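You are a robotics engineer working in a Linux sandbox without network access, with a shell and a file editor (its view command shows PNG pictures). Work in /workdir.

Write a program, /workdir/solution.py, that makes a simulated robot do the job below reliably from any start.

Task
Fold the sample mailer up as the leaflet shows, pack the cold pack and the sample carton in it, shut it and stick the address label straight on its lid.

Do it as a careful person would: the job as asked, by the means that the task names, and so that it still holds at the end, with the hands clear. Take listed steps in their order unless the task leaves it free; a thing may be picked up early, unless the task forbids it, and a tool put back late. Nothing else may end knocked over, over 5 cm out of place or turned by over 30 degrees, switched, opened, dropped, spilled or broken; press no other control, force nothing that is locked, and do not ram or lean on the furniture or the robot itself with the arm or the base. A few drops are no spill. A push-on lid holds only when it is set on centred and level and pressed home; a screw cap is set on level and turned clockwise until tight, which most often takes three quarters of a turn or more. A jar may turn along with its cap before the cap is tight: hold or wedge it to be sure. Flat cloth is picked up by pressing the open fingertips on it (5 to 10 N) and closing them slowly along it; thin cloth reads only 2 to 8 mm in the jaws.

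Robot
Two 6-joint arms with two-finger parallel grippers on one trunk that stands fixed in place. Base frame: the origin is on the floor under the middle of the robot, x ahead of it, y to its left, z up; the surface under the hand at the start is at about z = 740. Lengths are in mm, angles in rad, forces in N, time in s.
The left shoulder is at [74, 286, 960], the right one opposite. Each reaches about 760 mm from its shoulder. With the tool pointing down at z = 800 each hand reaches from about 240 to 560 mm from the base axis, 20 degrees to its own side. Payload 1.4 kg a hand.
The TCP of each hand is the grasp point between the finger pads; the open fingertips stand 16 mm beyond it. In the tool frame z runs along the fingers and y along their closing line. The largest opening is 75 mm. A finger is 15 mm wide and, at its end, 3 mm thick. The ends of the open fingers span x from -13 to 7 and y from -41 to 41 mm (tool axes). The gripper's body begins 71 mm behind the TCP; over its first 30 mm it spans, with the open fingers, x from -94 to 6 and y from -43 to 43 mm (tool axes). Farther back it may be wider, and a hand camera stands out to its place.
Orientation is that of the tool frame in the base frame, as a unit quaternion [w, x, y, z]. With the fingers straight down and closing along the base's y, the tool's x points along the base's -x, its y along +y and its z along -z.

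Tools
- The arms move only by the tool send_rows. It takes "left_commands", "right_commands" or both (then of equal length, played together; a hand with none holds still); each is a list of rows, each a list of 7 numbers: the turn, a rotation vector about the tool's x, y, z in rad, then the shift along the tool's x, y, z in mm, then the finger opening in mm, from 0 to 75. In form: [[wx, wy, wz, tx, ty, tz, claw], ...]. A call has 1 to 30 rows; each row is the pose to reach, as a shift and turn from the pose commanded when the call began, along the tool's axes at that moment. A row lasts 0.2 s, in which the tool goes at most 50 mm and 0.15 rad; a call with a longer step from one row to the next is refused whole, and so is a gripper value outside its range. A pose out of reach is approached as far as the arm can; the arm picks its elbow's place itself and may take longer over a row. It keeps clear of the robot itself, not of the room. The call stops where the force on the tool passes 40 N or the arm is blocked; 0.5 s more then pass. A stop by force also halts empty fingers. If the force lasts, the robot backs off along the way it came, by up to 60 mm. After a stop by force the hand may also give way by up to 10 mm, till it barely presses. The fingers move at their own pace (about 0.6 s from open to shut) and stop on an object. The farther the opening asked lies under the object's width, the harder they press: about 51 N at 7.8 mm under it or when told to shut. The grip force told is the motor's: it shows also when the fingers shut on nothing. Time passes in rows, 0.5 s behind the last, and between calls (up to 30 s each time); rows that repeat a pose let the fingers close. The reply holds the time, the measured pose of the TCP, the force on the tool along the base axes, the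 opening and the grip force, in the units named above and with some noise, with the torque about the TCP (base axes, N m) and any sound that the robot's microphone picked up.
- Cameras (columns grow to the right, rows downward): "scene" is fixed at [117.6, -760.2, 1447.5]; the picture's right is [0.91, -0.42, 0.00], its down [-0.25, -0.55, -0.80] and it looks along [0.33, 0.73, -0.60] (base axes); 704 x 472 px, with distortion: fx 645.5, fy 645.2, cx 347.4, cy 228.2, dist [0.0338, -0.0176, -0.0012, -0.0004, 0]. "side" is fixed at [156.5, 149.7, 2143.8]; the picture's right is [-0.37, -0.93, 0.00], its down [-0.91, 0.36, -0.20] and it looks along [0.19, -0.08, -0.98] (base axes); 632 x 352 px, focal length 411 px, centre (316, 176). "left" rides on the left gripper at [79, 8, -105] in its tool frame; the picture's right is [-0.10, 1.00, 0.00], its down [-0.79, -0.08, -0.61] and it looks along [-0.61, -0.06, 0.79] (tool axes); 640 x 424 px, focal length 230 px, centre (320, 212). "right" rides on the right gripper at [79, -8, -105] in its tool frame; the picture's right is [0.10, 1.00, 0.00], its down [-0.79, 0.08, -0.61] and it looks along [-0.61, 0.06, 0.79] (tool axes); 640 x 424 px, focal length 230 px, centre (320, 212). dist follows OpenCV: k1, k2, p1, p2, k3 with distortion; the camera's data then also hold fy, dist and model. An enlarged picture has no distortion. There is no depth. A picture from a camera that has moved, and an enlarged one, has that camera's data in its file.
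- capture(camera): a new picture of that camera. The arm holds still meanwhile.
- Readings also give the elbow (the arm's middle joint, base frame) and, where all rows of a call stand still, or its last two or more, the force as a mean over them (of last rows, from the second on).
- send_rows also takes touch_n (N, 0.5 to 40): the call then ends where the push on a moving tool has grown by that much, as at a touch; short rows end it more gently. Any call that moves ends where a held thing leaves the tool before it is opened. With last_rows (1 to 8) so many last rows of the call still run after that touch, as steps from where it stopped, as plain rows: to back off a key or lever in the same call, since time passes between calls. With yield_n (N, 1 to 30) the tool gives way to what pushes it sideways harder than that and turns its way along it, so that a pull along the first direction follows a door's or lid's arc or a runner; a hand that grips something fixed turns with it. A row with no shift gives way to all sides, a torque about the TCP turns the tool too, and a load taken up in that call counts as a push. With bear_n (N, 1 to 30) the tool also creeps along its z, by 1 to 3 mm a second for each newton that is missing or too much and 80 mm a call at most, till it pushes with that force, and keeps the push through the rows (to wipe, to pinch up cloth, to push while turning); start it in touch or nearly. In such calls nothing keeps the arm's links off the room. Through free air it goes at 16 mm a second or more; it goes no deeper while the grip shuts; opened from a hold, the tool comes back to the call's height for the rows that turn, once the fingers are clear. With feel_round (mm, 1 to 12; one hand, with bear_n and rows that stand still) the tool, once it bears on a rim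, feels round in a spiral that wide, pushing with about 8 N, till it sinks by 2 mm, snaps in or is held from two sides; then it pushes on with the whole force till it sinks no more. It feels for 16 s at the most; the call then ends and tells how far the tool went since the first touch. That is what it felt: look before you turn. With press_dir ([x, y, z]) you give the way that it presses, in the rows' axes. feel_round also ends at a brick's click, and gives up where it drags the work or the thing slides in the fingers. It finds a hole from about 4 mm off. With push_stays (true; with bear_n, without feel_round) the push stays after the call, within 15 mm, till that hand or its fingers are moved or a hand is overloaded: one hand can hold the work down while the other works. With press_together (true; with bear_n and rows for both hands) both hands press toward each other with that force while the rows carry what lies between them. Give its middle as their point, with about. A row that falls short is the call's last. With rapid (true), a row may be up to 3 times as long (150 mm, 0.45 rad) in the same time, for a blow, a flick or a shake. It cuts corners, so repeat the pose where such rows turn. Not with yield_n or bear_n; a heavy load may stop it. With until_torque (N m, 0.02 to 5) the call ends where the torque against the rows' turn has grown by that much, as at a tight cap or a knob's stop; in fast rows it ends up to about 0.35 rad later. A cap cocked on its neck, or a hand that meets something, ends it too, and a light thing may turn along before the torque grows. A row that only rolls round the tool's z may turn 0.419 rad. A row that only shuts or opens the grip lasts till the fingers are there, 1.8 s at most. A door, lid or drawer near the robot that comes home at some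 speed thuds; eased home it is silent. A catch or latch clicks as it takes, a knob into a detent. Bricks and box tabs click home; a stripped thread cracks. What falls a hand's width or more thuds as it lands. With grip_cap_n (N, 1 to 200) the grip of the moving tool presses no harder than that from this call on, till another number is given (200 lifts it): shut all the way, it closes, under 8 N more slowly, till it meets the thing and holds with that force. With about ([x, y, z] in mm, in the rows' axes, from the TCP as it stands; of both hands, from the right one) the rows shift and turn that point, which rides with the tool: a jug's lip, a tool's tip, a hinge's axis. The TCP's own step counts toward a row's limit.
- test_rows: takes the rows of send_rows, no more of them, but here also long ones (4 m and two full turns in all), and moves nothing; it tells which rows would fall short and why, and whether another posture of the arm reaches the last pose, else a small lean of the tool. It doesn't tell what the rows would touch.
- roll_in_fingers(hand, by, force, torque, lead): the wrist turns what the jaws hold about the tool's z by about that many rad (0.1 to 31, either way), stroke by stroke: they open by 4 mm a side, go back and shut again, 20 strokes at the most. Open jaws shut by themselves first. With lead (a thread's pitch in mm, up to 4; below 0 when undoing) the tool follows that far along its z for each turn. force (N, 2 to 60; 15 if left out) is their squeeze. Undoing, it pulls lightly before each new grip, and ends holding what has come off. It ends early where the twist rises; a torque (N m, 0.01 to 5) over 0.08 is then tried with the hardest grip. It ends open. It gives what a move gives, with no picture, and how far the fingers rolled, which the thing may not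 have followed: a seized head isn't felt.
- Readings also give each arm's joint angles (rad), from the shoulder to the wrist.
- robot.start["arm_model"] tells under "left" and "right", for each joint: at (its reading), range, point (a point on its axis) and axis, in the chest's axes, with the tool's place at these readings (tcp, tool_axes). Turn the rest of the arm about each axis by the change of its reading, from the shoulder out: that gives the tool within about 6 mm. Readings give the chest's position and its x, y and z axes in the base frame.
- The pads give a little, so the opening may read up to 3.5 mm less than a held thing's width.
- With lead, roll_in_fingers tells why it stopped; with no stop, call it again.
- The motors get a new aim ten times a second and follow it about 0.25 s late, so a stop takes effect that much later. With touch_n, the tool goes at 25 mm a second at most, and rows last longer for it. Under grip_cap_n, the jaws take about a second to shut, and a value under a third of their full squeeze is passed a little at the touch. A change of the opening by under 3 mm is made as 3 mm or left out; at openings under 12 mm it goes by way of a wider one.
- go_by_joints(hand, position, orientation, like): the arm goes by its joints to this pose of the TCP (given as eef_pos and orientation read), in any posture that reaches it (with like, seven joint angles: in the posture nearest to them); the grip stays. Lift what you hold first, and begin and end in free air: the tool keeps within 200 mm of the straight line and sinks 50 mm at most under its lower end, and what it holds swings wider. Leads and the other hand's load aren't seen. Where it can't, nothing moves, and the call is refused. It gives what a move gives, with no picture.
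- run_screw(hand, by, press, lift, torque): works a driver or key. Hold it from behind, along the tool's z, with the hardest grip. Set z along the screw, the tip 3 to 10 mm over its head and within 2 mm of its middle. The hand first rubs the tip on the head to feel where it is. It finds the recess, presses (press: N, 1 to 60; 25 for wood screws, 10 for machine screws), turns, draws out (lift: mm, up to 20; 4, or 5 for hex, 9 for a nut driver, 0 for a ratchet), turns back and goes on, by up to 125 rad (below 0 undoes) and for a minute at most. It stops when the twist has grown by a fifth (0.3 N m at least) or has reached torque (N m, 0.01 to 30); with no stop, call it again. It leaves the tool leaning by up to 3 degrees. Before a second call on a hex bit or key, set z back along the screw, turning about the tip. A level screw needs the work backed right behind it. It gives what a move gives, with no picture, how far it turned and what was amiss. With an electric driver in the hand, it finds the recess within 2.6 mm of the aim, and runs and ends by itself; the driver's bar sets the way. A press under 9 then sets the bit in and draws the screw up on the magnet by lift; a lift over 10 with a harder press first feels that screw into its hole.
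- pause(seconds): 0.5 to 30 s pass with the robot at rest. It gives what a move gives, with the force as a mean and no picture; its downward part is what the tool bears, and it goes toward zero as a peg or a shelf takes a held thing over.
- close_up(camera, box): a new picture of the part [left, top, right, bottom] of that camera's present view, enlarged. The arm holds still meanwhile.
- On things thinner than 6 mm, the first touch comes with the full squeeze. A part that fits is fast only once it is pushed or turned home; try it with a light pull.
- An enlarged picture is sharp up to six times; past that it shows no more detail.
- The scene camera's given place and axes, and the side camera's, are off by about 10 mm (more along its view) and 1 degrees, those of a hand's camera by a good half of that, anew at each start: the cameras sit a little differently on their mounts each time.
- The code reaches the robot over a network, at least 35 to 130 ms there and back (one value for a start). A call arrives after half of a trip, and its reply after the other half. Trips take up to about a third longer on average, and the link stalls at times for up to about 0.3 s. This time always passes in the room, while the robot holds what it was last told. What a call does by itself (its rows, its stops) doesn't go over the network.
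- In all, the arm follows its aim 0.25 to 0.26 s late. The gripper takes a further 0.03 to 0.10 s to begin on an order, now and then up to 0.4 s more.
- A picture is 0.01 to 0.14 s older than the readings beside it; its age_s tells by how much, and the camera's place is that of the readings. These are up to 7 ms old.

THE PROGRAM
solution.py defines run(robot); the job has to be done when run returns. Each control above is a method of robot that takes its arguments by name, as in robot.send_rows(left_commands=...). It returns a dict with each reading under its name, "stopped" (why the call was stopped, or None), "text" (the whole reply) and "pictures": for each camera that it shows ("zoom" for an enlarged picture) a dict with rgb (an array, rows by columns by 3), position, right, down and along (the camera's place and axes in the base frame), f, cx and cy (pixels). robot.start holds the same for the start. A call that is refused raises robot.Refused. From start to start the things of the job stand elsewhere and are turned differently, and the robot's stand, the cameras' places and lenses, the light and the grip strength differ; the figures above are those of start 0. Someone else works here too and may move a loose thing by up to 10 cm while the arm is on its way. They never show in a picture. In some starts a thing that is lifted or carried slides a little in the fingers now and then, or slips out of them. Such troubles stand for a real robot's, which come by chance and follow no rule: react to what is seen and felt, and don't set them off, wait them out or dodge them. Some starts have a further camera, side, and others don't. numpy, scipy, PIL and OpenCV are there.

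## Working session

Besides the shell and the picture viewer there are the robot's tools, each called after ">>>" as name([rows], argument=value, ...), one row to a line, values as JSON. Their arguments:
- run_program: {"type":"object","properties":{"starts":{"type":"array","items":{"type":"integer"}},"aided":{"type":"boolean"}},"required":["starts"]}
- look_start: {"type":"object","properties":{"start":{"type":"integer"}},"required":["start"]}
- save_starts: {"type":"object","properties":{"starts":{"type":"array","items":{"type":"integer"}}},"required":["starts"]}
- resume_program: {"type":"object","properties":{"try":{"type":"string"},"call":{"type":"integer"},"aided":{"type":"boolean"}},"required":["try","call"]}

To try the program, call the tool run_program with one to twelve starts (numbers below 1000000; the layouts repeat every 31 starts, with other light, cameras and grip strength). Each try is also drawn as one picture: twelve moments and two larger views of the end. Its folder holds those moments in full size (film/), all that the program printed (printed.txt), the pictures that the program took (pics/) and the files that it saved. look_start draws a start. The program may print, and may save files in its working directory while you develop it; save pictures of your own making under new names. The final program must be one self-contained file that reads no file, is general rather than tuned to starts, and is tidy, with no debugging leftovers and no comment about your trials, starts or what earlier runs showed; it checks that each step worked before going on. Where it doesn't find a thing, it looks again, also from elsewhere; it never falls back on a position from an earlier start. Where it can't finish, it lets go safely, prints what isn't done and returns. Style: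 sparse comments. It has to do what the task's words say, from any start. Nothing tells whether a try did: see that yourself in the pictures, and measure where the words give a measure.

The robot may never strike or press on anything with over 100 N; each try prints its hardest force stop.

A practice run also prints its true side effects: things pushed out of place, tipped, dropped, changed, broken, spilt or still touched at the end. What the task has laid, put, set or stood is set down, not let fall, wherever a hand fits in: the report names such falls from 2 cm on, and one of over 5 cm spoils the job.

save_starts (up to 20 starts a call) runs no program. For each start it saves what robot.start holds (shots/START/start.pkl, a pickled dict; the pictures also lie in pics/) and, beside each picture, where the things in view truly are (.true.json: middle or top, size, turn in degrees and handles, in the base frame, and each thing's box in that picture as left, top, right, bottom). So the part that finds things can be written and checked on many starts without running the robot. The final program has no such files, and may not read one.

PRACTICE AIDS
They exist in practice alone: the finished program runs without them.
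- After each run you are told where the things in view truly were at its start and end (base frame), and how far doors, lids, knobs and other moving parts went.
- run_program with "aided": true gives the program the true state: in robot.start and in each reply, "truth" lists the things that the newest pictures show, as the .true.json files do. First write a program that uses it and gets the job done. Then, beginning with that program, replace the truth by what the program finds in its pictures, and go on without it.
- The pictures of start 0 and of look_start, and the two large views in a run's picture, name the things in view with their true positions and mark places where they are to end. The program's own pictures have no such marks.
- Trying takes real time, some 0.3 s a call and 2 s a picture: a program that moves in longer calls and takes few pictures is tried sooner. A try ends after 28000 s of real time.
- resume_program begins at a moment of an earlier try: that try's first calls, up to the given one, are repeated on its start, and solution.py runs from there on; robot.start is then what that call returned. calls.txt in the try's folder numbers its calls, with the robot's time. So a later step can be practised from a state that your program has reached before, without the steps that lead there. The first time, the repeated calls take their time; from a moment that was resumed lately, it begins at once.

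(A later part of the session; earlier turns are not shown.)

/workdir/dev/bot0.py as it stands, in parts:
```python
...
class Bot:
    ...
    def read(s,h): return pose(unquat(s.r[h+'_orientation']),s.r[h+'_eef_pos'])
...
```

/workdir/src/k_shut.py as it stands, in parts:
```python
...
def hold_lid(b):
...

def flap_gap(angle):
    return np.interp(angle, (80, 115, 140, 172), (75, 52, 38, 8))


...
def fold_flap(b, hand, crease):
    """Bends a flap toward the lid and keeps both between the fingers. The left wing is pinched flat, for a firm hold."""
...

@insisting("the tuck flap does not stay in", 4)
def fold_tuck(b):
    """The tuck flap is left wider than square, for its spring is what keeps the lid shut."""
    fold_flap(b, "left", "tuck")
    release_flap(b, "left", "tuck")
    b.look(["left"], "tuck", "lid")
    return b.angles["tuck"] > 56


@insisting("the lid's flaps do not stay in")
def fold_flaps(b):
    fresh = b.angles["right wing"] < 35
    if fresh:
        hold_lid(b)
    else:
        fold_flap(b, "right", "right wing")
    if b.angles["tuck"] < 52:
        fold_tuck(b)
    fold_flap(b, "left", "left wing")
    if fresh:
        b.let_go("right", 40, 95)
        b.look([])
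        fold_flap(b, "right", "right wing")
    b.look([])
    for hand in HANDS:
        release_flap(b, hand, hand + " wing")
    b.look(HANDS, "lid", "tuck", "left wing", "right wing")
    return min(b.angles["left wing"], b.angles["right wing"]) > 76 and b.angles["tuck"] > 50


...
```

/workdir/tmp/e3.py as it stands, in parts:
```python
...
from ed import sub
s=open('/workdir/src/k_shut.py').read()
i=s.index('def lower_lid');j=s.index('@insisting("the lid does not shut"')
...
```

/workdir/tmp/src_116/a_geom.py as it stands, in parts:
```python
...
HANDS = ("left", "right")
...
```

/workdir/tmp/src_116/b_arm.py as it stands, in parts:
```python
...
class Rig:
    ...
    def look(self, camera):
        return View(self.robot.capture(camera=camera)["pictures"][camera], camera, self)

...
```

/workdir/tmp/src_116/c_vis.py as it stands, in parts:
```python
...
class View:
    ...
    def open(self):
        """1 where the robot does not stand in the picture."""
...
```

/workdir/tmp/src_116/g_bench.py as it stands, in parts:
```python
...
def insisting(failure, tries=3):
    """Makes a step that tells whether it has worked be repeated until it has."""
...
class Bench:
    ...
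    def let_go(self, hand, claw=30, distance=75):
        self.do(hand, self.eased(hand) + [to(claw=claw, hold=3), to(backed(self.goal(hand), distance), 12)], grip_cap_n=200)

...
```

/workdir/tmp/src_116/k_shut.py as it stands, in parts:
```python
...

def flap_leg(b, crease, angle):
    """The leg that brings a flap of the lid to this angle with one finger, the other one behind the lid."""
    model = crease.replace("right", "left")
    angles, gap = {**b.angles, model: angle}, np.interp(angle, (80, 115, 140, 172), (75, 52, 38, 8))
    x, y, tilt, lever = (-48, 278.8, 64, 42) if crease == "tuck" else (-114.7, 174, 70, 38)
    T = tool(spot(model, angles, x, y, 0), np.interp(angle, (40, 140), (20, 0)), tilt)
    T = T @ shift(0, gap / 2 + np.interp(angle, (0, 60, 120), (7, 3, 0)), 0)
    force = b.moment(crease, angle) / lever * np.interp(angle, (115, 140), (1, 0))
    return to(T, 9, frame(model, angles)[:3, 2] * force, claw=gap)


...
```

```bash
cd /workdir && python - <<'E'
import re
old=open('tmp/src_116/k_shut.py').read()
new=open('src/k_shut.py').read()
a=old.index('def flap_leg'); b=old.index('@insisting("the lid\'s flaps')
c=new.index('def flap_gap'); d=new.index('@insisting("the tuck flap')
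new=new[:c]+old[a:b]+new[d:]
s=new.index('def fold_flaps'); e=new.index('    b.look([])\n    for hand in HANDS:')
new=new[:s]+'''def fold_flaps(b):
    """One hand holds the lid, at first by its edge and later by a folded wing, while the other one folds."""
    fresh = b.angles["right wing"] < 16
    right_first = not fresh and (b.angles["tuck"] < 52 or b.angles["right wing"] > b.angles["left wing"])
    if fresh:
        hold_lid(b)
    elif right_first:
        fold_flap(b, "right", "right wing")
    if b.angles["tuck"] < 52:
        fold_tuck(b)
    fold_flap(b, "left", "left wing")
    if fresh:
        b.let_go("right", 40, 95)
        b.look([])
    if not right_first:
        fold_flap(b, "right", "right wing")
'''+new[e:]
open('src/k_shut.py','w').write(new)
E
sed -n 15,80p src/k_shut.py; grep -n 'wing' src/[a-j]_*.py src/[l-m]_*.py | head -30; for r in runs/116_* runs/120_*; do sed -n '1,/===== 7/p' $r/log.txt | grep -o ' RW-\?[0-9]*' | sort | uniq -c | tr '\n' ' '; done
```

```text
def flap_leg(b, crease, angle):
    """The leg that brings a flap of the lid to this angle with one finger, the other one behind the lid."""
    model = crease.replace("right", "left")
    angles, gap = {**b.angles, model: angle}, np.interp(angle, (80, 115, 140, 172), (75, 52, 38, 8))
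    x, y, tilt, lever = (-48, 278.8, 64, 42) if crease == "tuck" else (-114.7, 174, 70, 38)
    T = tool(spot(model, angles, x, y, 0), np.interp(angle, (40, 140), (20, 0)), tilt)
    T = T @ shift(0, gap / 2 + np.interp(angle, (0, 60, 120), (7, 3, 0)), 0)
    force = b.moment(crease, angle) / lever * np.interp(angle, (115, 140), (1, 0))
    return to(T, 9, frame(model, angles)[:3, 2] * force, claw=gap)


FLAP_STAGES = (0, 20, 40, 60, 70, 80, 90, 102, 115, 128, 140, 156)


def fold_flap(b, hand, crease):
    """Bends a flap toward the lid and keeps both between the fingers. The left wing is pinched flat, for a firm hold."""
    end = {"tuck": 122, "left wing": 172, "right wing": 155}[crease]
    start = flap_leg(b, crease, min(-28, b.angles[crease] - 20))[0]
    b.approach(hand, 75, backed(start, 50), to(start, 15))
    b.do(hand, [flap_leg(b, crease, k) for k in FLAP_STAGES if k < end - 5], braced=True)
    T, _, push, claw, _ = flap_leg(b, crease, end)
    b.do(hand, [to(T, 5, push - UP, claw if end < 170 else 0, hold=4)])
    b.angles[crease] = end


def release_flap(b, hand, crease):
    """Lets the flap spring back slowly, so that it keeps its set."""
    end, rest = b.angles[crease], 0.557 * b.angles[crease]
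    legs = [flap_leg(b, crease, k) for k in FLAP_STAGES[::-1] if rest - 30 < k < end - 5]
    b.do(hand, [to(T, 6, claw=claw, hold=1) for T, _, _, claw, _ in legs] + [to(backed(legs[-1][0], 55), 20)])
    b.angles[crease] = rest


@insisting("the tuck flap does not stay in", 4)
def fold_tuck(b):
    """The tuck flap is left wider than square, for its spring is what keeps the lid shut."""
    fold_flap(b, "left", "tuck")
    release_flap(b, "left", "tuck")
    b.look(["left"], "tuck", "lid")
    return b.angles["tuck"] > 56


@insisting("the lid's flaps do not stay in")
def fold_flaps(b):
    """One hand holds the lid, at first by its edge and later by a folded wing, while the other one folds."""
    fresh = b.angles["right wing"] < 16
    right_first = not fresh and (b.angles["tuck"] < 52 or b.angles["right wing"] > b.angles["left wing"])
    if fresh:
        hold_lid(b)
    elif right_first:
        fold_flap(b, "right", "right wing")
    if b.angles["tuck"] < 52:
        fold_tuck(b)
    fold_flap(b, "left", "left wing")
    if fresh:
        b.let_go("right", 40, 95)
        b.look([])
    if not right_first:
        fold_flap(b, "right", "right wing")
    b.look([])
    for hand in HANDS:
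        release_flap(b, hand, hand + " wing")
    b.look(HANDS, "lid", "tuck", "left wing", "right wing")
    return min(b.angles["left wing"], b.angles["right wing"]) > 76 and b.angles["tuck"] > 50
src/a_geom.py:192:def swing(hand, A, B):
src/b_arm.py:161:            poses = line(arm.goal, T, step, min(0.11, 0.02 + 0.006 * step)) if step else swing(hand, arm.goal, T)
src/e_box.py:34:        hand_name + " wing": ("lid", (76.7 * sign, 0), (sign, 0), mirrored(WING, sign)),
src/f_way.py:79:    """Poses to swing through from A to B that leave room to the solids, B the last."""
src/g_bench.py:6:STIFF = {"front": 5.5, "back": 5.5, "lid": 4.7, "tuck": 4.4, "ear": 1.7, "outer": 3.5, "top": 3.5, "inner": 3.5, "wing": 3.2}
src/i_fold.py:54:    """Holds the front wall down and swings the rest of the blank up about its crease."""
```

```bash
cd /workdir && dev/lg.sh 120_start148 '===== 5' m | sed -n '1,/===== 6/p' | head -150; cat src/i_fold.py | sed -n '/^def stand_back/,$p'
```

```text
===== 5 rolling the side walls in
> roll_side_left 377
> stand_back 377 left
 m378 stand_back l [-85 -29 104] lag [-1 0 0] F [0 0 0] g33 dq [7 -22 18 -27 17 18] 
 m379 stand_back l [-85 32 31] lag [-2 0 0] F [0 0 0] g33 dq [-10 23 -17 -22 -16 -17] 
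 m380 stand_back l [-85 32 31] lag [0 -2 0] F [0 0 0] g2 dq [-5 19 -14 -16 -18 -9] 
 m381 stand_back l [-85 21 16] lag [-5 1 -3] F [0 -3 -8] g3 dq [6 79 56 143 -36 4] 
 m382 stand_back l [-85 -40 89] lag [-1 -2 -2] F [0 0 0] g32 dq [7 -19 14 24 12 14] 
 m383 lookout l [-101 -7 215] lag [2 0 0] F [0 0 0] g60 dq [-2 26 -23 15 -18 -15] 
 look 387 stand_back share 0.82 moved (0.1 0.3 -0.4) err (0.7 0.4 -0.0) | BW79 LFE97 RFE96
 BW79 LFE96 RFE96
> stand_back 387 left
 m388 stand_back l [-85 -35 98] lag [0 1 -1] F [0 0 0] g32 dq [7 -17 16 -29 17 15] 
 m389 stand_back l [-85 26 25] lag [-4 1 1] F [0 0 0] g32 dq [-11 18 -16 -21 -13 -19] 
 m390 stand_back l [-85 26 25] lag [0 -2 1] F [0 0 0] g3 dq [-2 15 -14 -15 -15 -7] 
 m391 stand_back l [-85 21 16] lag [-5 -1 -2] F [0 -3 -8] g3 dq [10 73 59 148 -28 5] 
 m392 stand_back l [-85 -40 89] lag [0 -2 1] F [0 0 0] g32 dq [12 -20 5 39 16 17] 
 m393 lookout l [-101 -7 215] lag [1 0 0] F [0 0 0] g60 dq [-2 22 -21 15 -16 -17] 
 look 397 stand_back share 0.85 moved (0.7 1.4 -0.3) err (0.8 0.7 -0.3) | BW81 LFE97 RFE96
 BW81 LFE96 RFE96
> stand_back 397 left
 m398 stand_back l [-85 -36 96] lag [0 0 1] F [0 0 0] g32 dq [10 -23 14 -21 18 18] 
 m399 stand_back l [-85 25 24] lag [-3 1 1] F [0 0 0] g32 dq [-8 20 -15 -26 -11 -14] 
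 m400 stand_back l [-85 25 24] lag [-2 -4 -1] F [0 0 0] g3 dq [-3 18 -11 -13 -14 -7] 
 m401 stand_back l [-85 21 16] lag [-4 -1 -2] F [0 -3 -8] g3 dq [13 75 57 151 -23 9] 
 m402 stand_back l [-85 -40 89] lag [0 -2 -2] F [0 0 0] g32 dq [11 -17 14 23 16 19] 
 m403 lookout l [-101 -7 215] lag [0 0 0] F [0 0 0] g60 dq [-5 17 -12 10 -16 -12] 
 look 407 stand_back share 0.85 moved (0.3 0.8 -0.4) err (0.6 0.2 -0.1) | BW84 LFE97 RFE96
 BW84 LFE96 RFE96
 m408 get_under l [-235 -12 51] lag [1 0 1] F [0 0 0] g0 dq [-4 20 16 -23 -23 18] 
 m409 get_under r [-47 -64 38] lag [-1 -7 -4] F [0 0 0] g2 dq [-8 -20 7 -27 -40 -10] 
 m410 get_under l [-195 -12 6] lag [3 0 1] F [0 0 0] g0 dq [16 -28 16 -25 10 21] 
 m411 get_under r [-43 -64 32] lag [0 -4 2] F [0 0 -12] g2 dq [14 78 20 132 77 24] 
 look 415 get_under share 0.73 moved (-0.4 -1.0 1.6) err (0.8 0.5 -0.2) | BW84 LFE97 LO11 LT7 LI6 RFE96
 m416 roll_side l [-150 -12 80] lag [0 -1 0] F [1 0 0] g0 dq [16 -27 12 -14 4 19] 
 m417 roll_side l [-89 -12 94] lag [-1 4 1] F [2 0 -1] g0 dq [17 -21 -20 16 15 23] 
 m418 roll_side l [-106 -12 80] lag [-2 2 0] F [2 0 -1] g44 dq [-3 23 12 -17 -25 -14] 
 m419 roll_side l [-78 -12 64] lag [5 3 3] F [1 0 -3] g44 dq [22 37 -20 33 16 13] 
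 m420 roll_side l [-77 -12 44] lag [1 1 0] F [-2 0 -3] g44 dq [6 34 2 40 64 4] 
 m421 roll_side l [-68 -12 18] lag [-1 2 -1] F [0 0 -2] g44 dq [9 38 -15 21 21 9] 
!! stop in roll_side<roll_sides stopped in row 6 (left hand): the held thing left the tool; the commanded pose is now the measured one
 m424 roll_side l [-85 -12 18] lag [-1 2 -1] F [0 0 0] g8 dq [-5 -24 17 -32 -13 -16] 
> seat_tabs 424 left
 m425 seat_tabs l [-85 -12 18] lag [0 1 -1] F [0 0 0] g9 dq [-3 -24 15 -29 -12 -10] 
 [426] seat_tabs ['heard: click, click'] click, click
 m426 seat_tabs l [-85 -12 6] lag [-2 6 5] F [0 0 -14] g9 dq [-7 77 54 45 -11 -14] 
 m427 seat_tabs l [-85 -12 6] lag [-2 4 4] F [0 0 -10] g8 dq [-5 60 43 27 -8 -12] 
 gaps 8.5 2.2
 m428 roll_sides r [-85 -64 93] lag [4 3 1] F [0 0 0] g38 dq [-6 -27 -19 12 -23 -11] 
 m430 lookout r [-101 -7 215] lag [-1 -2 -3] F [0 0 0] g60 dq [5 22 -14 21 13 11] 
 look 434 roll_sides share 0.83 moved (0.0 0.4 -0.3) err (0.0 0.0 -0.3) | LT81 LI99
 m435 shove r [-504 -180 200] lag [-1 -1 -1] F [0 0 0] g60 dq [-12 -21 17 13 13 6] 
 m436 shove l [-142 -56 7] lag [-4 1 2] F [0 0 0] g8 dq [-10 -34 19 -21 -9 -16] 
 m439 settle 3 [1.4 3.5 2.4] [1.7 -1. 1.4]
 m440 shove l [-84 -18 2] lag [0 3 -1] F [0 0 -12] g8 dq [-11 72 44 26 21 10] 
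 m441 lookout r [-101 -7 215] lag [-3 -1 1] F [0 0 0] g60 dq [4 20 -24 -11 -9 -9] 
 look 445 shove share 0.83 moved (0.1 -2.2 0.7) err (0.0 0.8 -0.1) | LT82 LI99
 m446 move_on l [-84 -14 2] lag [0 3 0] F [0 0 -12] g8 dq [-9 72 42 28 25 6] 
> roll_side_right 446
 m447 get_under r [-235 -12 51] lag [2 2 2] F [0 0 0] g0 dq [-2 17 4 -22 -19 13] 
 m448 get_under l [-84 -14 2] lag [1 2 -2] F [0 0 0] g8 dq [-7 -11 3 -22 -27 -11] 
 m449 get_under r [-195 -12 6] lag [3 0 0] F [0 0 0] g0 dq [13 20 -18 -38 18 26] 
 m450 get_under l [-84 -14 2] lag [0 3 0] F [0 0 -12] g8 dq [15 66 20 57 23 15] 
 look 454 get_under share 0.77 moved (-1.1 -0.6 -0.4) err (-0.4 0.5 -0.2) | LT82 LI99 RFE96 RO11 RT6 RI6
 m455 roll_side r [-150 -12 80] lag [0 -1 -2] F [1 0 0] g0 dq [12 -22 -22 10 4 22] 
 m456 roll_side r [-89 -12 94] lag [1 2 2] F [1 0 -1] g0 dq [13 22 -25 21 13 15] 
 m457 roll_side r [-106 -12 80] lag [-1 1 -2] F [2 0 -1] g44 dq [-5 26 8 -28 -29 -13] 
 m458 roll_side r [-78 -12 64] lag [6 2 4] F [1 0 -3] g44 dq [16 36 -23 35 13 -8] 
 m459 roll_side r [-77 -12 44] lag [0 1 -2] F [-2 0 -3] g44 dq [3 46 -6 69 56 -20] 
 [460] roll_side ['right hand out of reach, approached as far as the arm can: row 8 (row 8: the arm would meet the other arm; short by 3.0 mm and 0.035 rad)'] 
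 m460 roll_side r [-68 -12 22] lag [0 0 0] F [0 0 -2] g44 dq [7 25 -20 19 14 16] 
 [461] roll_side ['right hand out of reach, approached as far as the arm can: row 1 (row 1: the arm would meet the other arm; short by 8.0 mm and 0.052 rad)'] 
 m461 roll_side r [-70 -14 19] lag [0 0 0] F [0 0 0] g36 dq [-8 -30 9 -26 -18 -16] 
 [462] roll_side ['right hand out of reach, approached as far as the arm can: row 1 (row 1: the arm would meet the other arm; short by 34.0 mm and 0.122 rad)'] 
 m462 roll_side r [-75 -14 19] lag [0 0 0] F [0 0 0] g26 dq [-8 -30 9 -26 -18 -16] 
 m463 roll_side r [-85 -12 18] lag [-1 2 -1] F [0 0 0] g8 dq [-10 -44 44 -73 -16 -27] 
> seat_tabs 463 right
 m464 seat_tabs r [-85 -12 18] lag [-1 1 -1] F [0 0 0] g8 dq [-10 -44 44 -71 -16 -27] 
 m465 seat_tabs r [-85 -12 6] lag [2 6 -5] F [0 0 -14] g8 dq [-12 95 89 -57 -30 -21] 
!! stop in seat_tabs<roll_side stopped in row 4 (right hand): the force on the tool passed its limit at 85 N (the readings are from after the
 m467 seat_tabs r [-85 -15 2] lag [0 0 0] F [0 0 0] g17 dq [0 0 0 0 0 0] 
 m468 seat_tabs r [-85 -15 2] lag [0 -2 -2] F [0 0 0] g8 dq [-2 -26 -18 19 -13 -16] 
 m469 seat_tabs r [-85 -15 2] lag [0 -1 -2] F [0 0 0] g9 dq [-4 -26 -18 17 -15 -16] 
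 m470 seat_tabs r [-85 -12 6] lag [1 4 6] F [0 0 -19] g9 dq [-8 119 50 56 -1 -16] 
 m471 seat_tabs r [-85 -12 22] lag [4 0 3] F [0 0 0] g17 dq [-3 -32 -32 29 13 -8] 
 m472 seat_tabs r [-85 -12 22] lag [3 0 3] F [0 0 0] g8 dq [-3 -32 -30 29 16 -10] 
 m473 seat_tabs r [-85 -12 22] lag [3 0 3] F [0 0 0] g9 dq [-3 -32 -29 26 16 -10] 
 [474] seat_tabs ['heard: click, click'] click, click
 m474 seat_tabs r [-85 -12 6] lag [6 6 10] F [0 0 -26] g9 dq [-6 141 83 54 -18 -9] 
 m475 seat_tabs r [-85 -12 6] lag [3 1 4] F [0 0 -10] g8 dq [-5 67 42 3 1 -8] 
 gaps 8.5 8.5
 m476 roll_sides r [-85 -36 77] lag [0 -3 2] F [0 0 0] g30 dq [6 -39 -9 16 -1 11] 
 m478 shove r [-560 -151 200] lag [1 1 0] F [0 0 0] g30 dq [0 13 -18 19 -14 -7] 
 m479 shove l [-86 -25 9] lag [-1 4 3] F [0 0 0] g8 dq [6 -35 17 5 25 16] 
 m481 settle 2 [4.4 0.7 2.8] [0.5 -0.1 1.4]
 m482 shove l [-80 -15 4] lag [0 3 3] F [0 0 -12] g8 dq [-7 64 45 28 12 -11] 
 m483 lookout r [-101 -7 215] lag [-4 0 0] F [0 0 0] g60 dq [1 24 -21 -18 -12 -12] 
 look 487 shove share 0.81 moved (3.3 -0.5 -0.2) err (0.4 0.4 -0.1) | LT81 LI99
 m488 move_on l [-84 -15 4] lag [0 4 3] F [0 0 -12] g8 dq [-7 64 45 28 14 -11] 
 m489 roll_sides l [-84 -39 75] lag [-1 -1 -1] F [0 0 0] g30 dq [6 -34 -9 10 3 13] 
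 m491 lookout l [-101 -7 215] lag [-2 4 -1] F [0 0 0] g60 dq [-13 20 -19 9 -16 -24] 
 look 495 roll_sides share 0.85 moved (-0.0 0.5 -0.1) err (0.1 1.1 -0.6) | LT81 LI98 RT82 RI97
 m496 press_top r [-533 -244 200] lag [-1 -2 -1] F [0 0 0] g60 dq [-10 -18 12 17 16 9] 
 m497 press_top l [-83 -2 112] lag [-4 2 5] F [0 0 0] g0 dq [-13 10 9 -8 -9 -16] 
 look 500 lies_still le sc si share 0.82 moved (0.1 0.4 0.3) err (0.4 1.5 -0.3) | LT81 LI98 RT82
 m501 press_top l [-82 -2 79] lag [0 0 3] F [0 0 0] g0 dq [-11 7 9 -6 12 10] 
 m504 settle 3 [0.2 0.4 3.4] [1.4 -0.8 -0.7]
 m505 press_top l [-82 -2 67] lag [3 7 9] F [0 0 -25] g0 dq [-7 106 73 56 -128 33] 
 m506 press_top l [-82 -2 97] lag [1 -2 -1] F [0 0 0] g0 dq [-2 -22 -25 29 -7 12] 
 m507 lookout l [-101 -7 215] lag [-1 -1 -2] F [0 0 0] g60 dq [-15 -13 -16 17 -24 -18] 
 m508 press_top l [-393 -86 200] lag [1 2 -2] F [0 0 0] g60 dq [-5 15 14 8 11 16] 
 m509 press_top r [-82 -2 112] lag [-1 2 1] F [0 0 0] g0 dq [3 27 -22 17 -13 -21] 
 look 513 lies_still share 0.79 moved (-1.4 -0.4 0.3) err (-1.0 0.5 -0.1) | RT82 RI97
 m514 press_top r [-82 -2 79] lag [-2 -1 2] F [0 0 0] g0 dq [-10 16 20 -23 13 -12] 
 m517 settle 3 [-1. -2.5 2. ] [0.7 1.1 0.1]
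 m518 press_top r [-82 -2 67] lag [3 9 9] F [0 0 -25] g0 dq [0 146 87 -1 -129 29] 
 m519 press_top r [-82 -2 97] lag [-6 -6 0] F [0 0 0] g0 dq [1 -42 -5 22 1 -15] 
 m520 lookout r [-101 -7 215] lag [2 -3 -5] F [0 0 0] g60 dq [-3 -30 1 6 -24 -16] 
 m521 lookout l [-101 -7 215] lag [-2 -2 -1] F [0 0 0] g60 dq [9 -26 -7 -14 -16 -11] 
 look 525 roll_sides share 0.87 moved (-0.3 -0.3 0.2) err (-0.2 0.4 -0.1) |
 look 529 roll_sides share 0.86 moved (-0.3 -0.1 0.0) err (-0.5 0.3 -0.1) |
CK 6 call 529 pics 174
===== 6 packing
def stand_back(b, hand):
    """Draws the back wall upright again by its ear, which turns in a light grip."""
    def grip(angle):
        return tool(spot(LIFTED, {"back": angle, LIFTED: 90}, -122, 76), 0, 0, 90, 40)

    start = grip(b.angles["back"])
    b.approach(hand, 32, backed(start, 95), to(backed(start, 45), 15), to(start, 7, hold=1))
    b.do(hand, [to(claw=0, hold=8)], grip_cap_n=8)
    if b.pinches(hand):
        pulls = (77, 3.7, 0), (84, 5, 0), (91, 6, 2), (93, 9, 15)
        b.do(hand, [to(grip(k), 3, rx(k) @ vec(0, -0.9, 0.4) * force, hold=hold)
                    for k, force, hold in pulls if k > b.angles["back"]], braced=True)
        b.angles["back"] = 86
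    b.let_go(hand, 32, 95)
    b.look([hand], f"{hand} back ear")


def fold_ears(b):
    """Each hand folds the ears on its side while the other one holds the front wall."""
    for hand in ("right", "left"):
        b.move_on(other(hand), take_front)
        for wall in ("back", "front"):
            fold_ear(b, hand, wall)
        if hand == "right":
            take_front(b, "right")
            b.let_go("left", 38)
            b.look(["left"])


def wall_grip(z, gap=9.4, tilt=0):
    """The hand astride a side wall, its outer finger on the outer face."""
    return tool((gap / 2 - 89.8, -12, z), 0, tilt, 90, 19)


@insisting("a side wall could not be gripped")
def take_wall(b, hand):
    b.approach(hand, 30, backed(wall_grip(18), 80), to(wall_grip(18), 8))
    if b.do(hand, [to(claw=0, hold=4), to(force=-10 * UP, hold=1)]) and b.pinches(hand):
        return True
    b.let_go(hand)
    b.look([hand])
    return False


def seat_tabs(b, hand):
    """Draws the inner wall down in a light grip until its tabs click into the floor."""
    for grip, push in ((7, 14), (10, 19), (14, 26), (14, 26), (17, 29)):
        b.do(hand, [to(claw=0, hold=7)], grip_cap_n=grip)
        b.do(hand, [to(wall_grip(12), 2, -0.85 * push * UP, hold=1), to(wall_grip(6), 2, -push * UP, hold=2)])
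        if "click" in b.rig.heard:
            break
        b.do(hand, [to(force=-3 * UP), to(claw=17, hold=3), to(wall_grip(22), 4, hold=1)], grip_cap_n=200)
        b.do(hand, [to(claw=0, hold=5)])
    b.do(hand, [to(force=-10 * UP, claw=0, hold=4)], grip_cap_n=200)
    return "click" in b.rig.heard


def press_top(b, hand, T):
    """Presses a side wall's tabs home from above."""
    b.hold(hand, T, 25)
    b.lift_off(hand)


def get_under(b, hand):
    """Slips the shut fingers under a flat side wall, while the other hand tips the mailer."""
    holder, under = other(hand), tool((-195, -12, 6), 0, 46, 90, 19)
    held = b.goal(holder)
    b.travel(hand, b.place(hand, shift(-40, 0, 45) @ under), 0)
    b.do(holder, [to(force=-4 * UP), to(about((-88, 0, 0), ry(-8)) @ held, 5, hold=1)])
    b.do(hand, [to(shift(-38, 0, 0) @ under, 12), to(under, 8)], free=True)
    b.do(holder, [to(held, 5), to(force=-12 * UP, hold=1)])
    b.angles[hand + " outer"] = 6
    b.look([], hand + " outer")


def right_again(b, hand):
    """Stands up a side wall that has sprung half open, with one finger outside it and the other over the inner wall."""
    def astride(angle, gap, tilt, out=0):
        T = tool(spot("left outer", {"left outer": angle}, -126, -12, -out), 0, tilt, 90, 19)
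        return shift(*gap / 2 * T[:3, 1] * np.sign(T[0, 1])) @ T

    start = astride(b.angles[hand + " outer"], 75, 52, 12)
    b.approach(hand, 75, backed(start, 70), to(start, 10))
    stages = (65, 75, 50), (88, 68, 46), (90, 56, 42), (90, 44, 36)
    b.do(hand, [to(astride(k, gap, tilt), 5, (k / 25, 0, 0), gap) for k, gap, tilt in stages], braced=True)


@insisting("a side wall does not lock")
def roll_side(b, hand):
    """Raises the outer wall, rolls the inner one in over the ears and keeps hold of both."""
    outer, top, inner = (f"{hand} {part}" for part in ("outer", "top", "inner"))

    def pushed(up, over, tilt, gap=0, s=25, pull=0.0):
        angles = {"left outer": up, "left top": over / 2, "left inner": over / 2}
        place = ("left inner", angles, -158.1 - s, -12)
        T = against(*place, 0, tilt, 90, 19) if up + over < 190 else tool(spot(*place, 0), 0, tilt, 90, 19)
        raising = b.moment(outer, up) / (s + 3 + 63 * np.cos(np.radians(over))) if over < 30 else 0
        force = max(b.moment(top, over / 2) / (s + 3), raising)
        return shift(*-gap / 2 * T[:3, 1] * np.sign(T[0, 1])) @ T, frame("left inner", angles)[:3, :3], force * vec(-pull, 0, 1)

    if b.angles[outer] < 25:
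        for _ in range(4):
            if b.angles["back"] < (83 if hand == "left" else 76):
                with contextlib.suppress(Miss):
                    stand_back(b, hand)
        get_under(b, hand)
        b.sweep(hand, [[pushed(20, 3, 46, s=40), pushed(35, 6, 45, s=40), pushed(50, 14, 45, s=30)],
                       [pushed(65, 24, 44), pushed(80, 40, 40)]], 8)
        T, R, push = pushed(80, 40, 40, 44)
        b.do(hand, [to(between(b.goal(hand), T, i / 4), 8, R @ push, claw=11 * i) for i in (1, 2, 3, 4)])
        b.sweep(hand, [[pushed(88, 62, 34, 44, pull=0.2), pushed(90, 90, 26, 44, pull=0.3)]], 7)
    else:
        right_again(b, hand)
    b.sweep(hand, [[pushed(90, 110, 20, 44, 28, 0.2), pushed(90, 128, 14, 44, 32)]], 7)
    b.do(hand, [to(wall_grip(28, 44, 6), 4, -3 * UP), to(wall_grip(18, 44), 4, -2 * UP, hold=1)])
    b.rig.heard = ""
    for _ in range(3):
        closing = [to(wall_grip(18, gap), 3, claw=gap) for gap in (36, 28, 20) if gap < b.gap(hand)]
        if b.do(hand, closing + [to(wall_grip(18), 3, claw=0, hold=4)]):
            break
    b.angles.update(dict.fromkeys((outer, top, inner, f"{hand} front ear", f"{hand} back ear"), 90))
    for _ in range(3):
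        if seat_tabs(b, hand):
            break
        b.let_go(hand, 44, 100)
        b.look([hand], outer, inner, "back")
        if b.angles[outer] < 80:
            b.angles.update({top: 30, inner: 30})
            b.look([hand], outer, top, inner)
            return False
        with contextlib.suppress(Trouble):
            press_top(b, hand, wall_grip(67, 13.6))
        take_wall(b, hand)
    b.angles.update(dict.fromkeys((outer, inner, "front", "back"), 90))
    return True


def roll_sides(b):
    roll_side(b, "left")
    b.let_go("right", 38)
    b.look(["right"], "right front ear", "right back ear")
    b.move_on("left", take_wall)
    roll_side(b, "right")
    b.let_go("right")
    b.move_on("left", take_wall)
    b.let_go("left")
    b.look(HANDS, "lid")
    for hand in HANDS:
        press_top(b, hand, tool((-82.5, -2, 67), 0, 0, 0, 12))
        b.lookout(hand)
    walls = "front", "back", "left outer", "right outer"
    b.look(HANDS, "lid", *walls)
    if min(b.angles[wall] for wall in walls) < 80:
        raise Trouble("the walls have sprung open")
    b.angles.update(dict.fromkeys(walls, 90))
    b.look([], "lid")
```

```bash
cd /workdir && cat src/b_arm.py; grep -n -A3 '85 N' runs/120_start148/log.txt | cut -c1-700; sed -n '460,468p' runs/120_start148/calls.txt | cut -c1-400
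```

```text
# ---------------------------------------------------------------- motion

FLEX = np.radians([0, 0.05, 0.1, 0.38, 0.6, 0])
LASH = np.radians([0.175, 0.11, 0.03, 0.095, 0.125, 0.12])


class Arm:
    """One arm: its calibration, and commands that lead the joints by their friction."""

    def __init__(self, hand):
        self.hand = hand
        self.offsets = np.zeros(6)
        self.base = np.eye(4)
        self.mount = camera_mount(hand)
        self.friction, self.trim = np.ones(6), np.zeros(6)
        self.bias = vec(0, -4, 2, 0, 0, 0) / 1000
        self.sense = np.zeros(6)
        self.claw, self.astray = 75.0, False
        self.q = self.aim = self.command = self.goal = None
        self.force = np.zeros(3)
        self.gap = 75.0

    def band(self, q):
        return self.friction * vec(7, 3 + 2.2 * abs(gravity(self.hand, q)[1]), 13, 15, 14.5, 15.5) / 1000 + self.trim

    def error(self, q, sense):
        return self.offsets + FLEX * gravity(self.hand, q) - LASH * sense

    def true(self, q=None):
        q = self.q if q is None else q
        return self.base @ forward(self.hand, q + self.error(q, self.sense))

    def solids(self, q=None, gap=None):
        """Boxes round the fingers, the gripper, its camera and the links."""
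        q, half = self.q if q is None else q, (gap or self.gap) / 2
        T, frames = self.true(q), [self.base @ F for F in links(self.hand, q + self.error(q, self.sense))[0]]
        fingers = [solid(T, (back, s * (half - 1), -far), (8, s * (half + thick), -near)) for s in (-1, 1)
                   for back, thick, near, far in ((-18, 8, -1, 18), (-40, 14, 18, 42), (-80, 22, 42, 87))]
        return fingers + [
            solid(T, (-94, -52, -125), (6, 52, -80)), solid(T, (-80, -36, -230), (-8, 36, -125)),
            solid(T, (6, -22, -138), (96, 22, -108)), solid(frames[3], (230, -38, 220), (325, 38, 360)),
            solid(frames[2], (-20, -38, 240), (290, 38, 360)), solid(frames[1], (-25, -45, -40), (65, 45, 290))]

    def solve(self, T):
        q = posture(self.hand, inv(self.base) @ T)
        return q - self.error(q, 0)

    def lead(self, T, force):
        """The joint command that brings the tip to T and makes it push with the force."""
        q = self.solve(T)
        step = q + LASH * self.sense - self.aim
        self.sense = np.where(step * self.sense < -0.0015, -self.sense, np.where(self.sense == 0, np.sign(step), self.sense))
        q = q + LASH * self.sense
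        self.aim = np.where((q - self.aim) * self.sense > 0, q, self.aim)
        self.goal, self.force = T, force
        push = jacobian(self.hand, q) @ force / STIFFNESS
        return np.clip(q + self.band(q) * self.sense + self.bias + push, LOW + 0.005, HIGH - 0.005)

    def learn(self, travel):
        """Refines the friction of the joints that have just run freely."""
        lag = self.command - self.q
        wrong = lag - self.band(self.q) * self.sense - self.bias
        ran = (travel * self.sense > 0.02) & (abs(wrong) < 0.02)
        self.friction += np.where(ran, 0.15 * wrong * self.sense * self.friction / self.band(self.q), 0)
        self.bias += np.where(ran, 0.15 * wrong, 0)


class Rig:
    """Both arms and the cameras."""

    def __init__(self, robot):
        self.robot = robot
        self.arms = {hand: Arm(hand) for hand in HANDS}
        self.mounts = {name: np.eye(4) for name in robot.start["pictures"] if name not in HANDS}
        self.gains = {name: grey_gains(picture["rgb"]) for name, picture in robot.start["pictures"].items()}
        self.heard = ""
        self.take(robot.start)
        for hand, arm in self.arms.items():
            arm.aim = arm.command = arm.q
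            arm.goal = arm.true()
        self.lenses = {name: View(picture, name, self) for name, picture in robot.start["pictures"].items()}

    def take(self, reply):
        self.reply = reply
        self.heard += "".join(row for row in reply["text"].splitlines() if row.startswith("heard"))
        for hand, arm in self.arms.items():
            arm.q = np.delete(reply[hand + "_joint angles"], 2)
            arm.gap = reply[hand + "_finger_gap"]

    def tip(self, hand):
        return self.arms[hand].true()

    def shortfall(self, hand):
        """The force that would still be needed to bring the tip to its goal."""
        arm = self.arms[hand]
        J = jacobian(hand, arm.q)
        give = 1000 * J.T @ (J / STIFFNESS[:, None])
        return np.linalg.solve(give + 1.5 * np.eye(3), (arm.goal - arm.true())[:3, 3])

    def jump(self, hand, T):
        """Goes by the joints; this also tells the commanded pose anew."""
        arm = self.arms[hand]
        q = arm.solve(T)
        tcp = forward(hand, q) @ inv(TIP)
        self.take(self.robot.go_by_joints(
            hand=hand, position=tcp[:3, 3].tolist(), like=np.insert(q, 2, 0).tolist(),
            orientation=np.roll(Rotation.from_matrix(tcp[:3, :3]).as_quat(), 1).tolist()))
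        arm.command, arm.aim, arm.goal, arm.force = q, arm.q, T, np.zeros(3)
        arm.sense, arm.astray = np.sign(q - arm.q), False

    def send(self, commands, **options):
        """Plays joint commands, each with an opening, as rows of both hands together."""
        count = max(len(c) for c in commands.values())
        last = {hand: (self.arms[hand].command, self.arms[hand].claw) for hand in commands}
        steps = []
        for i in range(count):
            now = {hand: c[min(i, len(c) - 1)] for hand, c in commands.items()}
            spans = [apart(forward(h, last[h][0]) @ inv(TIP), forward(h, now[h][0]) @ inv(TIP)) for h in now]
            n = int(max(max(d / 46, a / 0.138) for d, a in spans)) + 1
            for k in range(1, n + 1):
                steps.append({h: (last[h][0] + (now[h][0] - last[h][0]) * k / n, now[h][1]) for h in now})
            last = now
        for i in range(0, len(steps), 30):
            chunk, rows = steps[i:i + 30], {}
            for hand in commands:
                origin = TIP @ inv(forward(hand, self.arms[hand].command))
                moves = [(origin @ forward(hand, s[hand][0]) @ inv(TIP), s[hand][1]) for s in chunk]
                rows[hand + "_commands"] = [[*rotvec(D[:3, :3]).tolist(), *D[:3, 3].tolist(), float(c)] for D, c in moves]
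            self.take(self.robot.send_rows(**rows, **options))
            for hand in commands:
                self.arms[hand].command, self.arms[hand].claw = chunk[-1][hand]
            if self.reply["stopped"]:
                return self.recover(steps[i:])
            short = [self.arms[hand] for hand in commands if f"{hand} hand out of reach" in self.reply["text"]]
            for arm in short:
                arm.command = arm.q + arm.band(arm.q) * arm.sense + arm.bias
                arm.aim, arm.goal, arm.astray = arm.q, arm.true(), True
            if short:
                return False
        return True

    def recover(self, steps):
        """After a stop both arms are told where they are. The steps go on if only a thing has left the fingers."""
        slip = re.search(r"row (\d+).*left the tool", self.reply["stopped"])
        rest = steps[min(int(slip[1]), len(steps) - 1):] if slip else [{}]
        commands = {hand: [step.get(hand, (arm.command, arm.claw)) for step in rest] for hand, arm in self.arms.items()}
        for hand, arm in self.arms.items():
            arm.command, arm.astray = arm.q, True
            if not slip and hand in steps[0]:
                arm.aim, arm.goal = arm.q, arm.true()
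        return bool(slip) and self.send(commands)

    def follow(self, hand, legs, free=False, brace=None, **options):
        """Moves the hand through legs made by to(); the hand named as brace pushes back."""
        arm, rows, pushes = self.arms[hand], [], []
        arm.aim, claw = arm.q if free else arm.aim, arm.claw
        for T, step, force, opening, hold in legs:
            T = arm.goal if T is None else T
            claw, begin = claw if opening is None else opening, arm.force
            poses = line(arm.goal, T, step, min(0.11, 0.02 + 0.006 * step)) if step else swing(hand, arm.goal, T)
            poses = poses if len(poses) > 1 or np.linalg.norm(force - begin) < 4 else poses * 2
            for i, P in enumerate(poses):
                rows.append((arm.lead(P, begin + (force - begin) * (i + 1) / len(poses)), claw))
                pushes.append(arm.force)
            rows += rows[-1:] * hold
            pushes += pushes[-1:] * hold
        commands = {hand: rows}
        if brace:
            holder = self.arms[brace]
            commands[brace] = [(holder.lead(holder.goal, vec(*(-0.55 * push[:2]), holder.force[2])), holder.claw)
                               for push in pushes]
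        done = self.send(commands, **options)
        if done and free:
            arm.learn(rows[-1][0] - rows[max(0, len(rows) - 4)][0])
        return done

    def settle(self, hand, within=1.0):
        """Takes out what is left of the error in free air, with each joint's friction as it shows right here."""
        arm = self.arms[hand]
        for _ in range(3):
            if np.linalg.norm(arm.true()[:3, 3] - arm.goal[:3, 3]) < within:
                break
            band = arm.band(arm.q) - arm.trim
            arm.trim = np.clip((arm.command - arm.q - arm.bias) * arm.sense - band, -0.45 * band, 0.6 * band)
            arm.aim = arm.q
            self.send({hand: [(arm.lead(arm.goal, arm.force), arm.claw)] * 2})

    def wait(self, seconds):
        self.take(self.robot.pause(seconds=seconds))

    def look(self, camera):
        return View(self.robot.capture(camera=camera)["pictures"][camera], camera, self)

    def zoom(self, camera, points):
        """An enlarged picture that takes in the points, or None where the camera does not face them."""
        lens = self.lenses[camera]
        place = self.tip(camera) @ self.arms[camera].mount if camera in HANDS else self.mounts[camera] @ lens.told
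        X = tf(inv(place), points)
        uv, size = lens.pixels(X), vec(*lens.size)
        if np.mean((X[:, 2] > 20) & lens.inside(uv)) < 0.2:
            return None
        low, high = np.clip(uv.min(0), 0, size), np.clip(uv.max(0), 0, size)
        half = size * np.clip(((high - low) / size).max(), 0.2, 1) / 2
        middle = np.clip((low + high) / 2, half, size - half)
        box = np.r_[middle - half, middle + half].round().astype(int).tolist()
        return View(self.robot.close_up(camera=camera, box=box)["pictures"]["zoom"], camera, self)


def to(T=None, step=30, force=(0, 0, 0), claw=None, hold=0):
    """A leg of a path: its end, mm a row (0: by the joints), the push at its end, the opening, rows of rest."""
    return T, step, vec(*force), claw, hold

383:!! stop in seat_tabs<roll_side stopped in row 4 (right hand): the force on the tool passed its limit at 85 N (the readings are from after the
384-   m467 seat_tabs r [-85 -15   2] lag [0 0 0] F [0 0 0] g17 dq [0 0 0 0 0 0] 
385-   m468 seat_tabs r [-85 -15   2] lag [ 0 -2 -2] F [0 0 0] g8 dq [ -2 -26 -18  19 -13 -16] 
386-   m469 seat_tabs r [-85 -15   2] lag [ 0 -1 -2] F [0 0 0] g9 dq [ -4 -26 -18  17 -15 -16] 
460 934.9 s send_rows
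461 935.7 s send_rows
462 936.5 s send_rows
463 938.7 s send_rows
464 940.9 s send_rows
465 943.2 s send_rows
466 944.5 s send_rows
467 944.6 s capture
468 946.4 s send_rows
```

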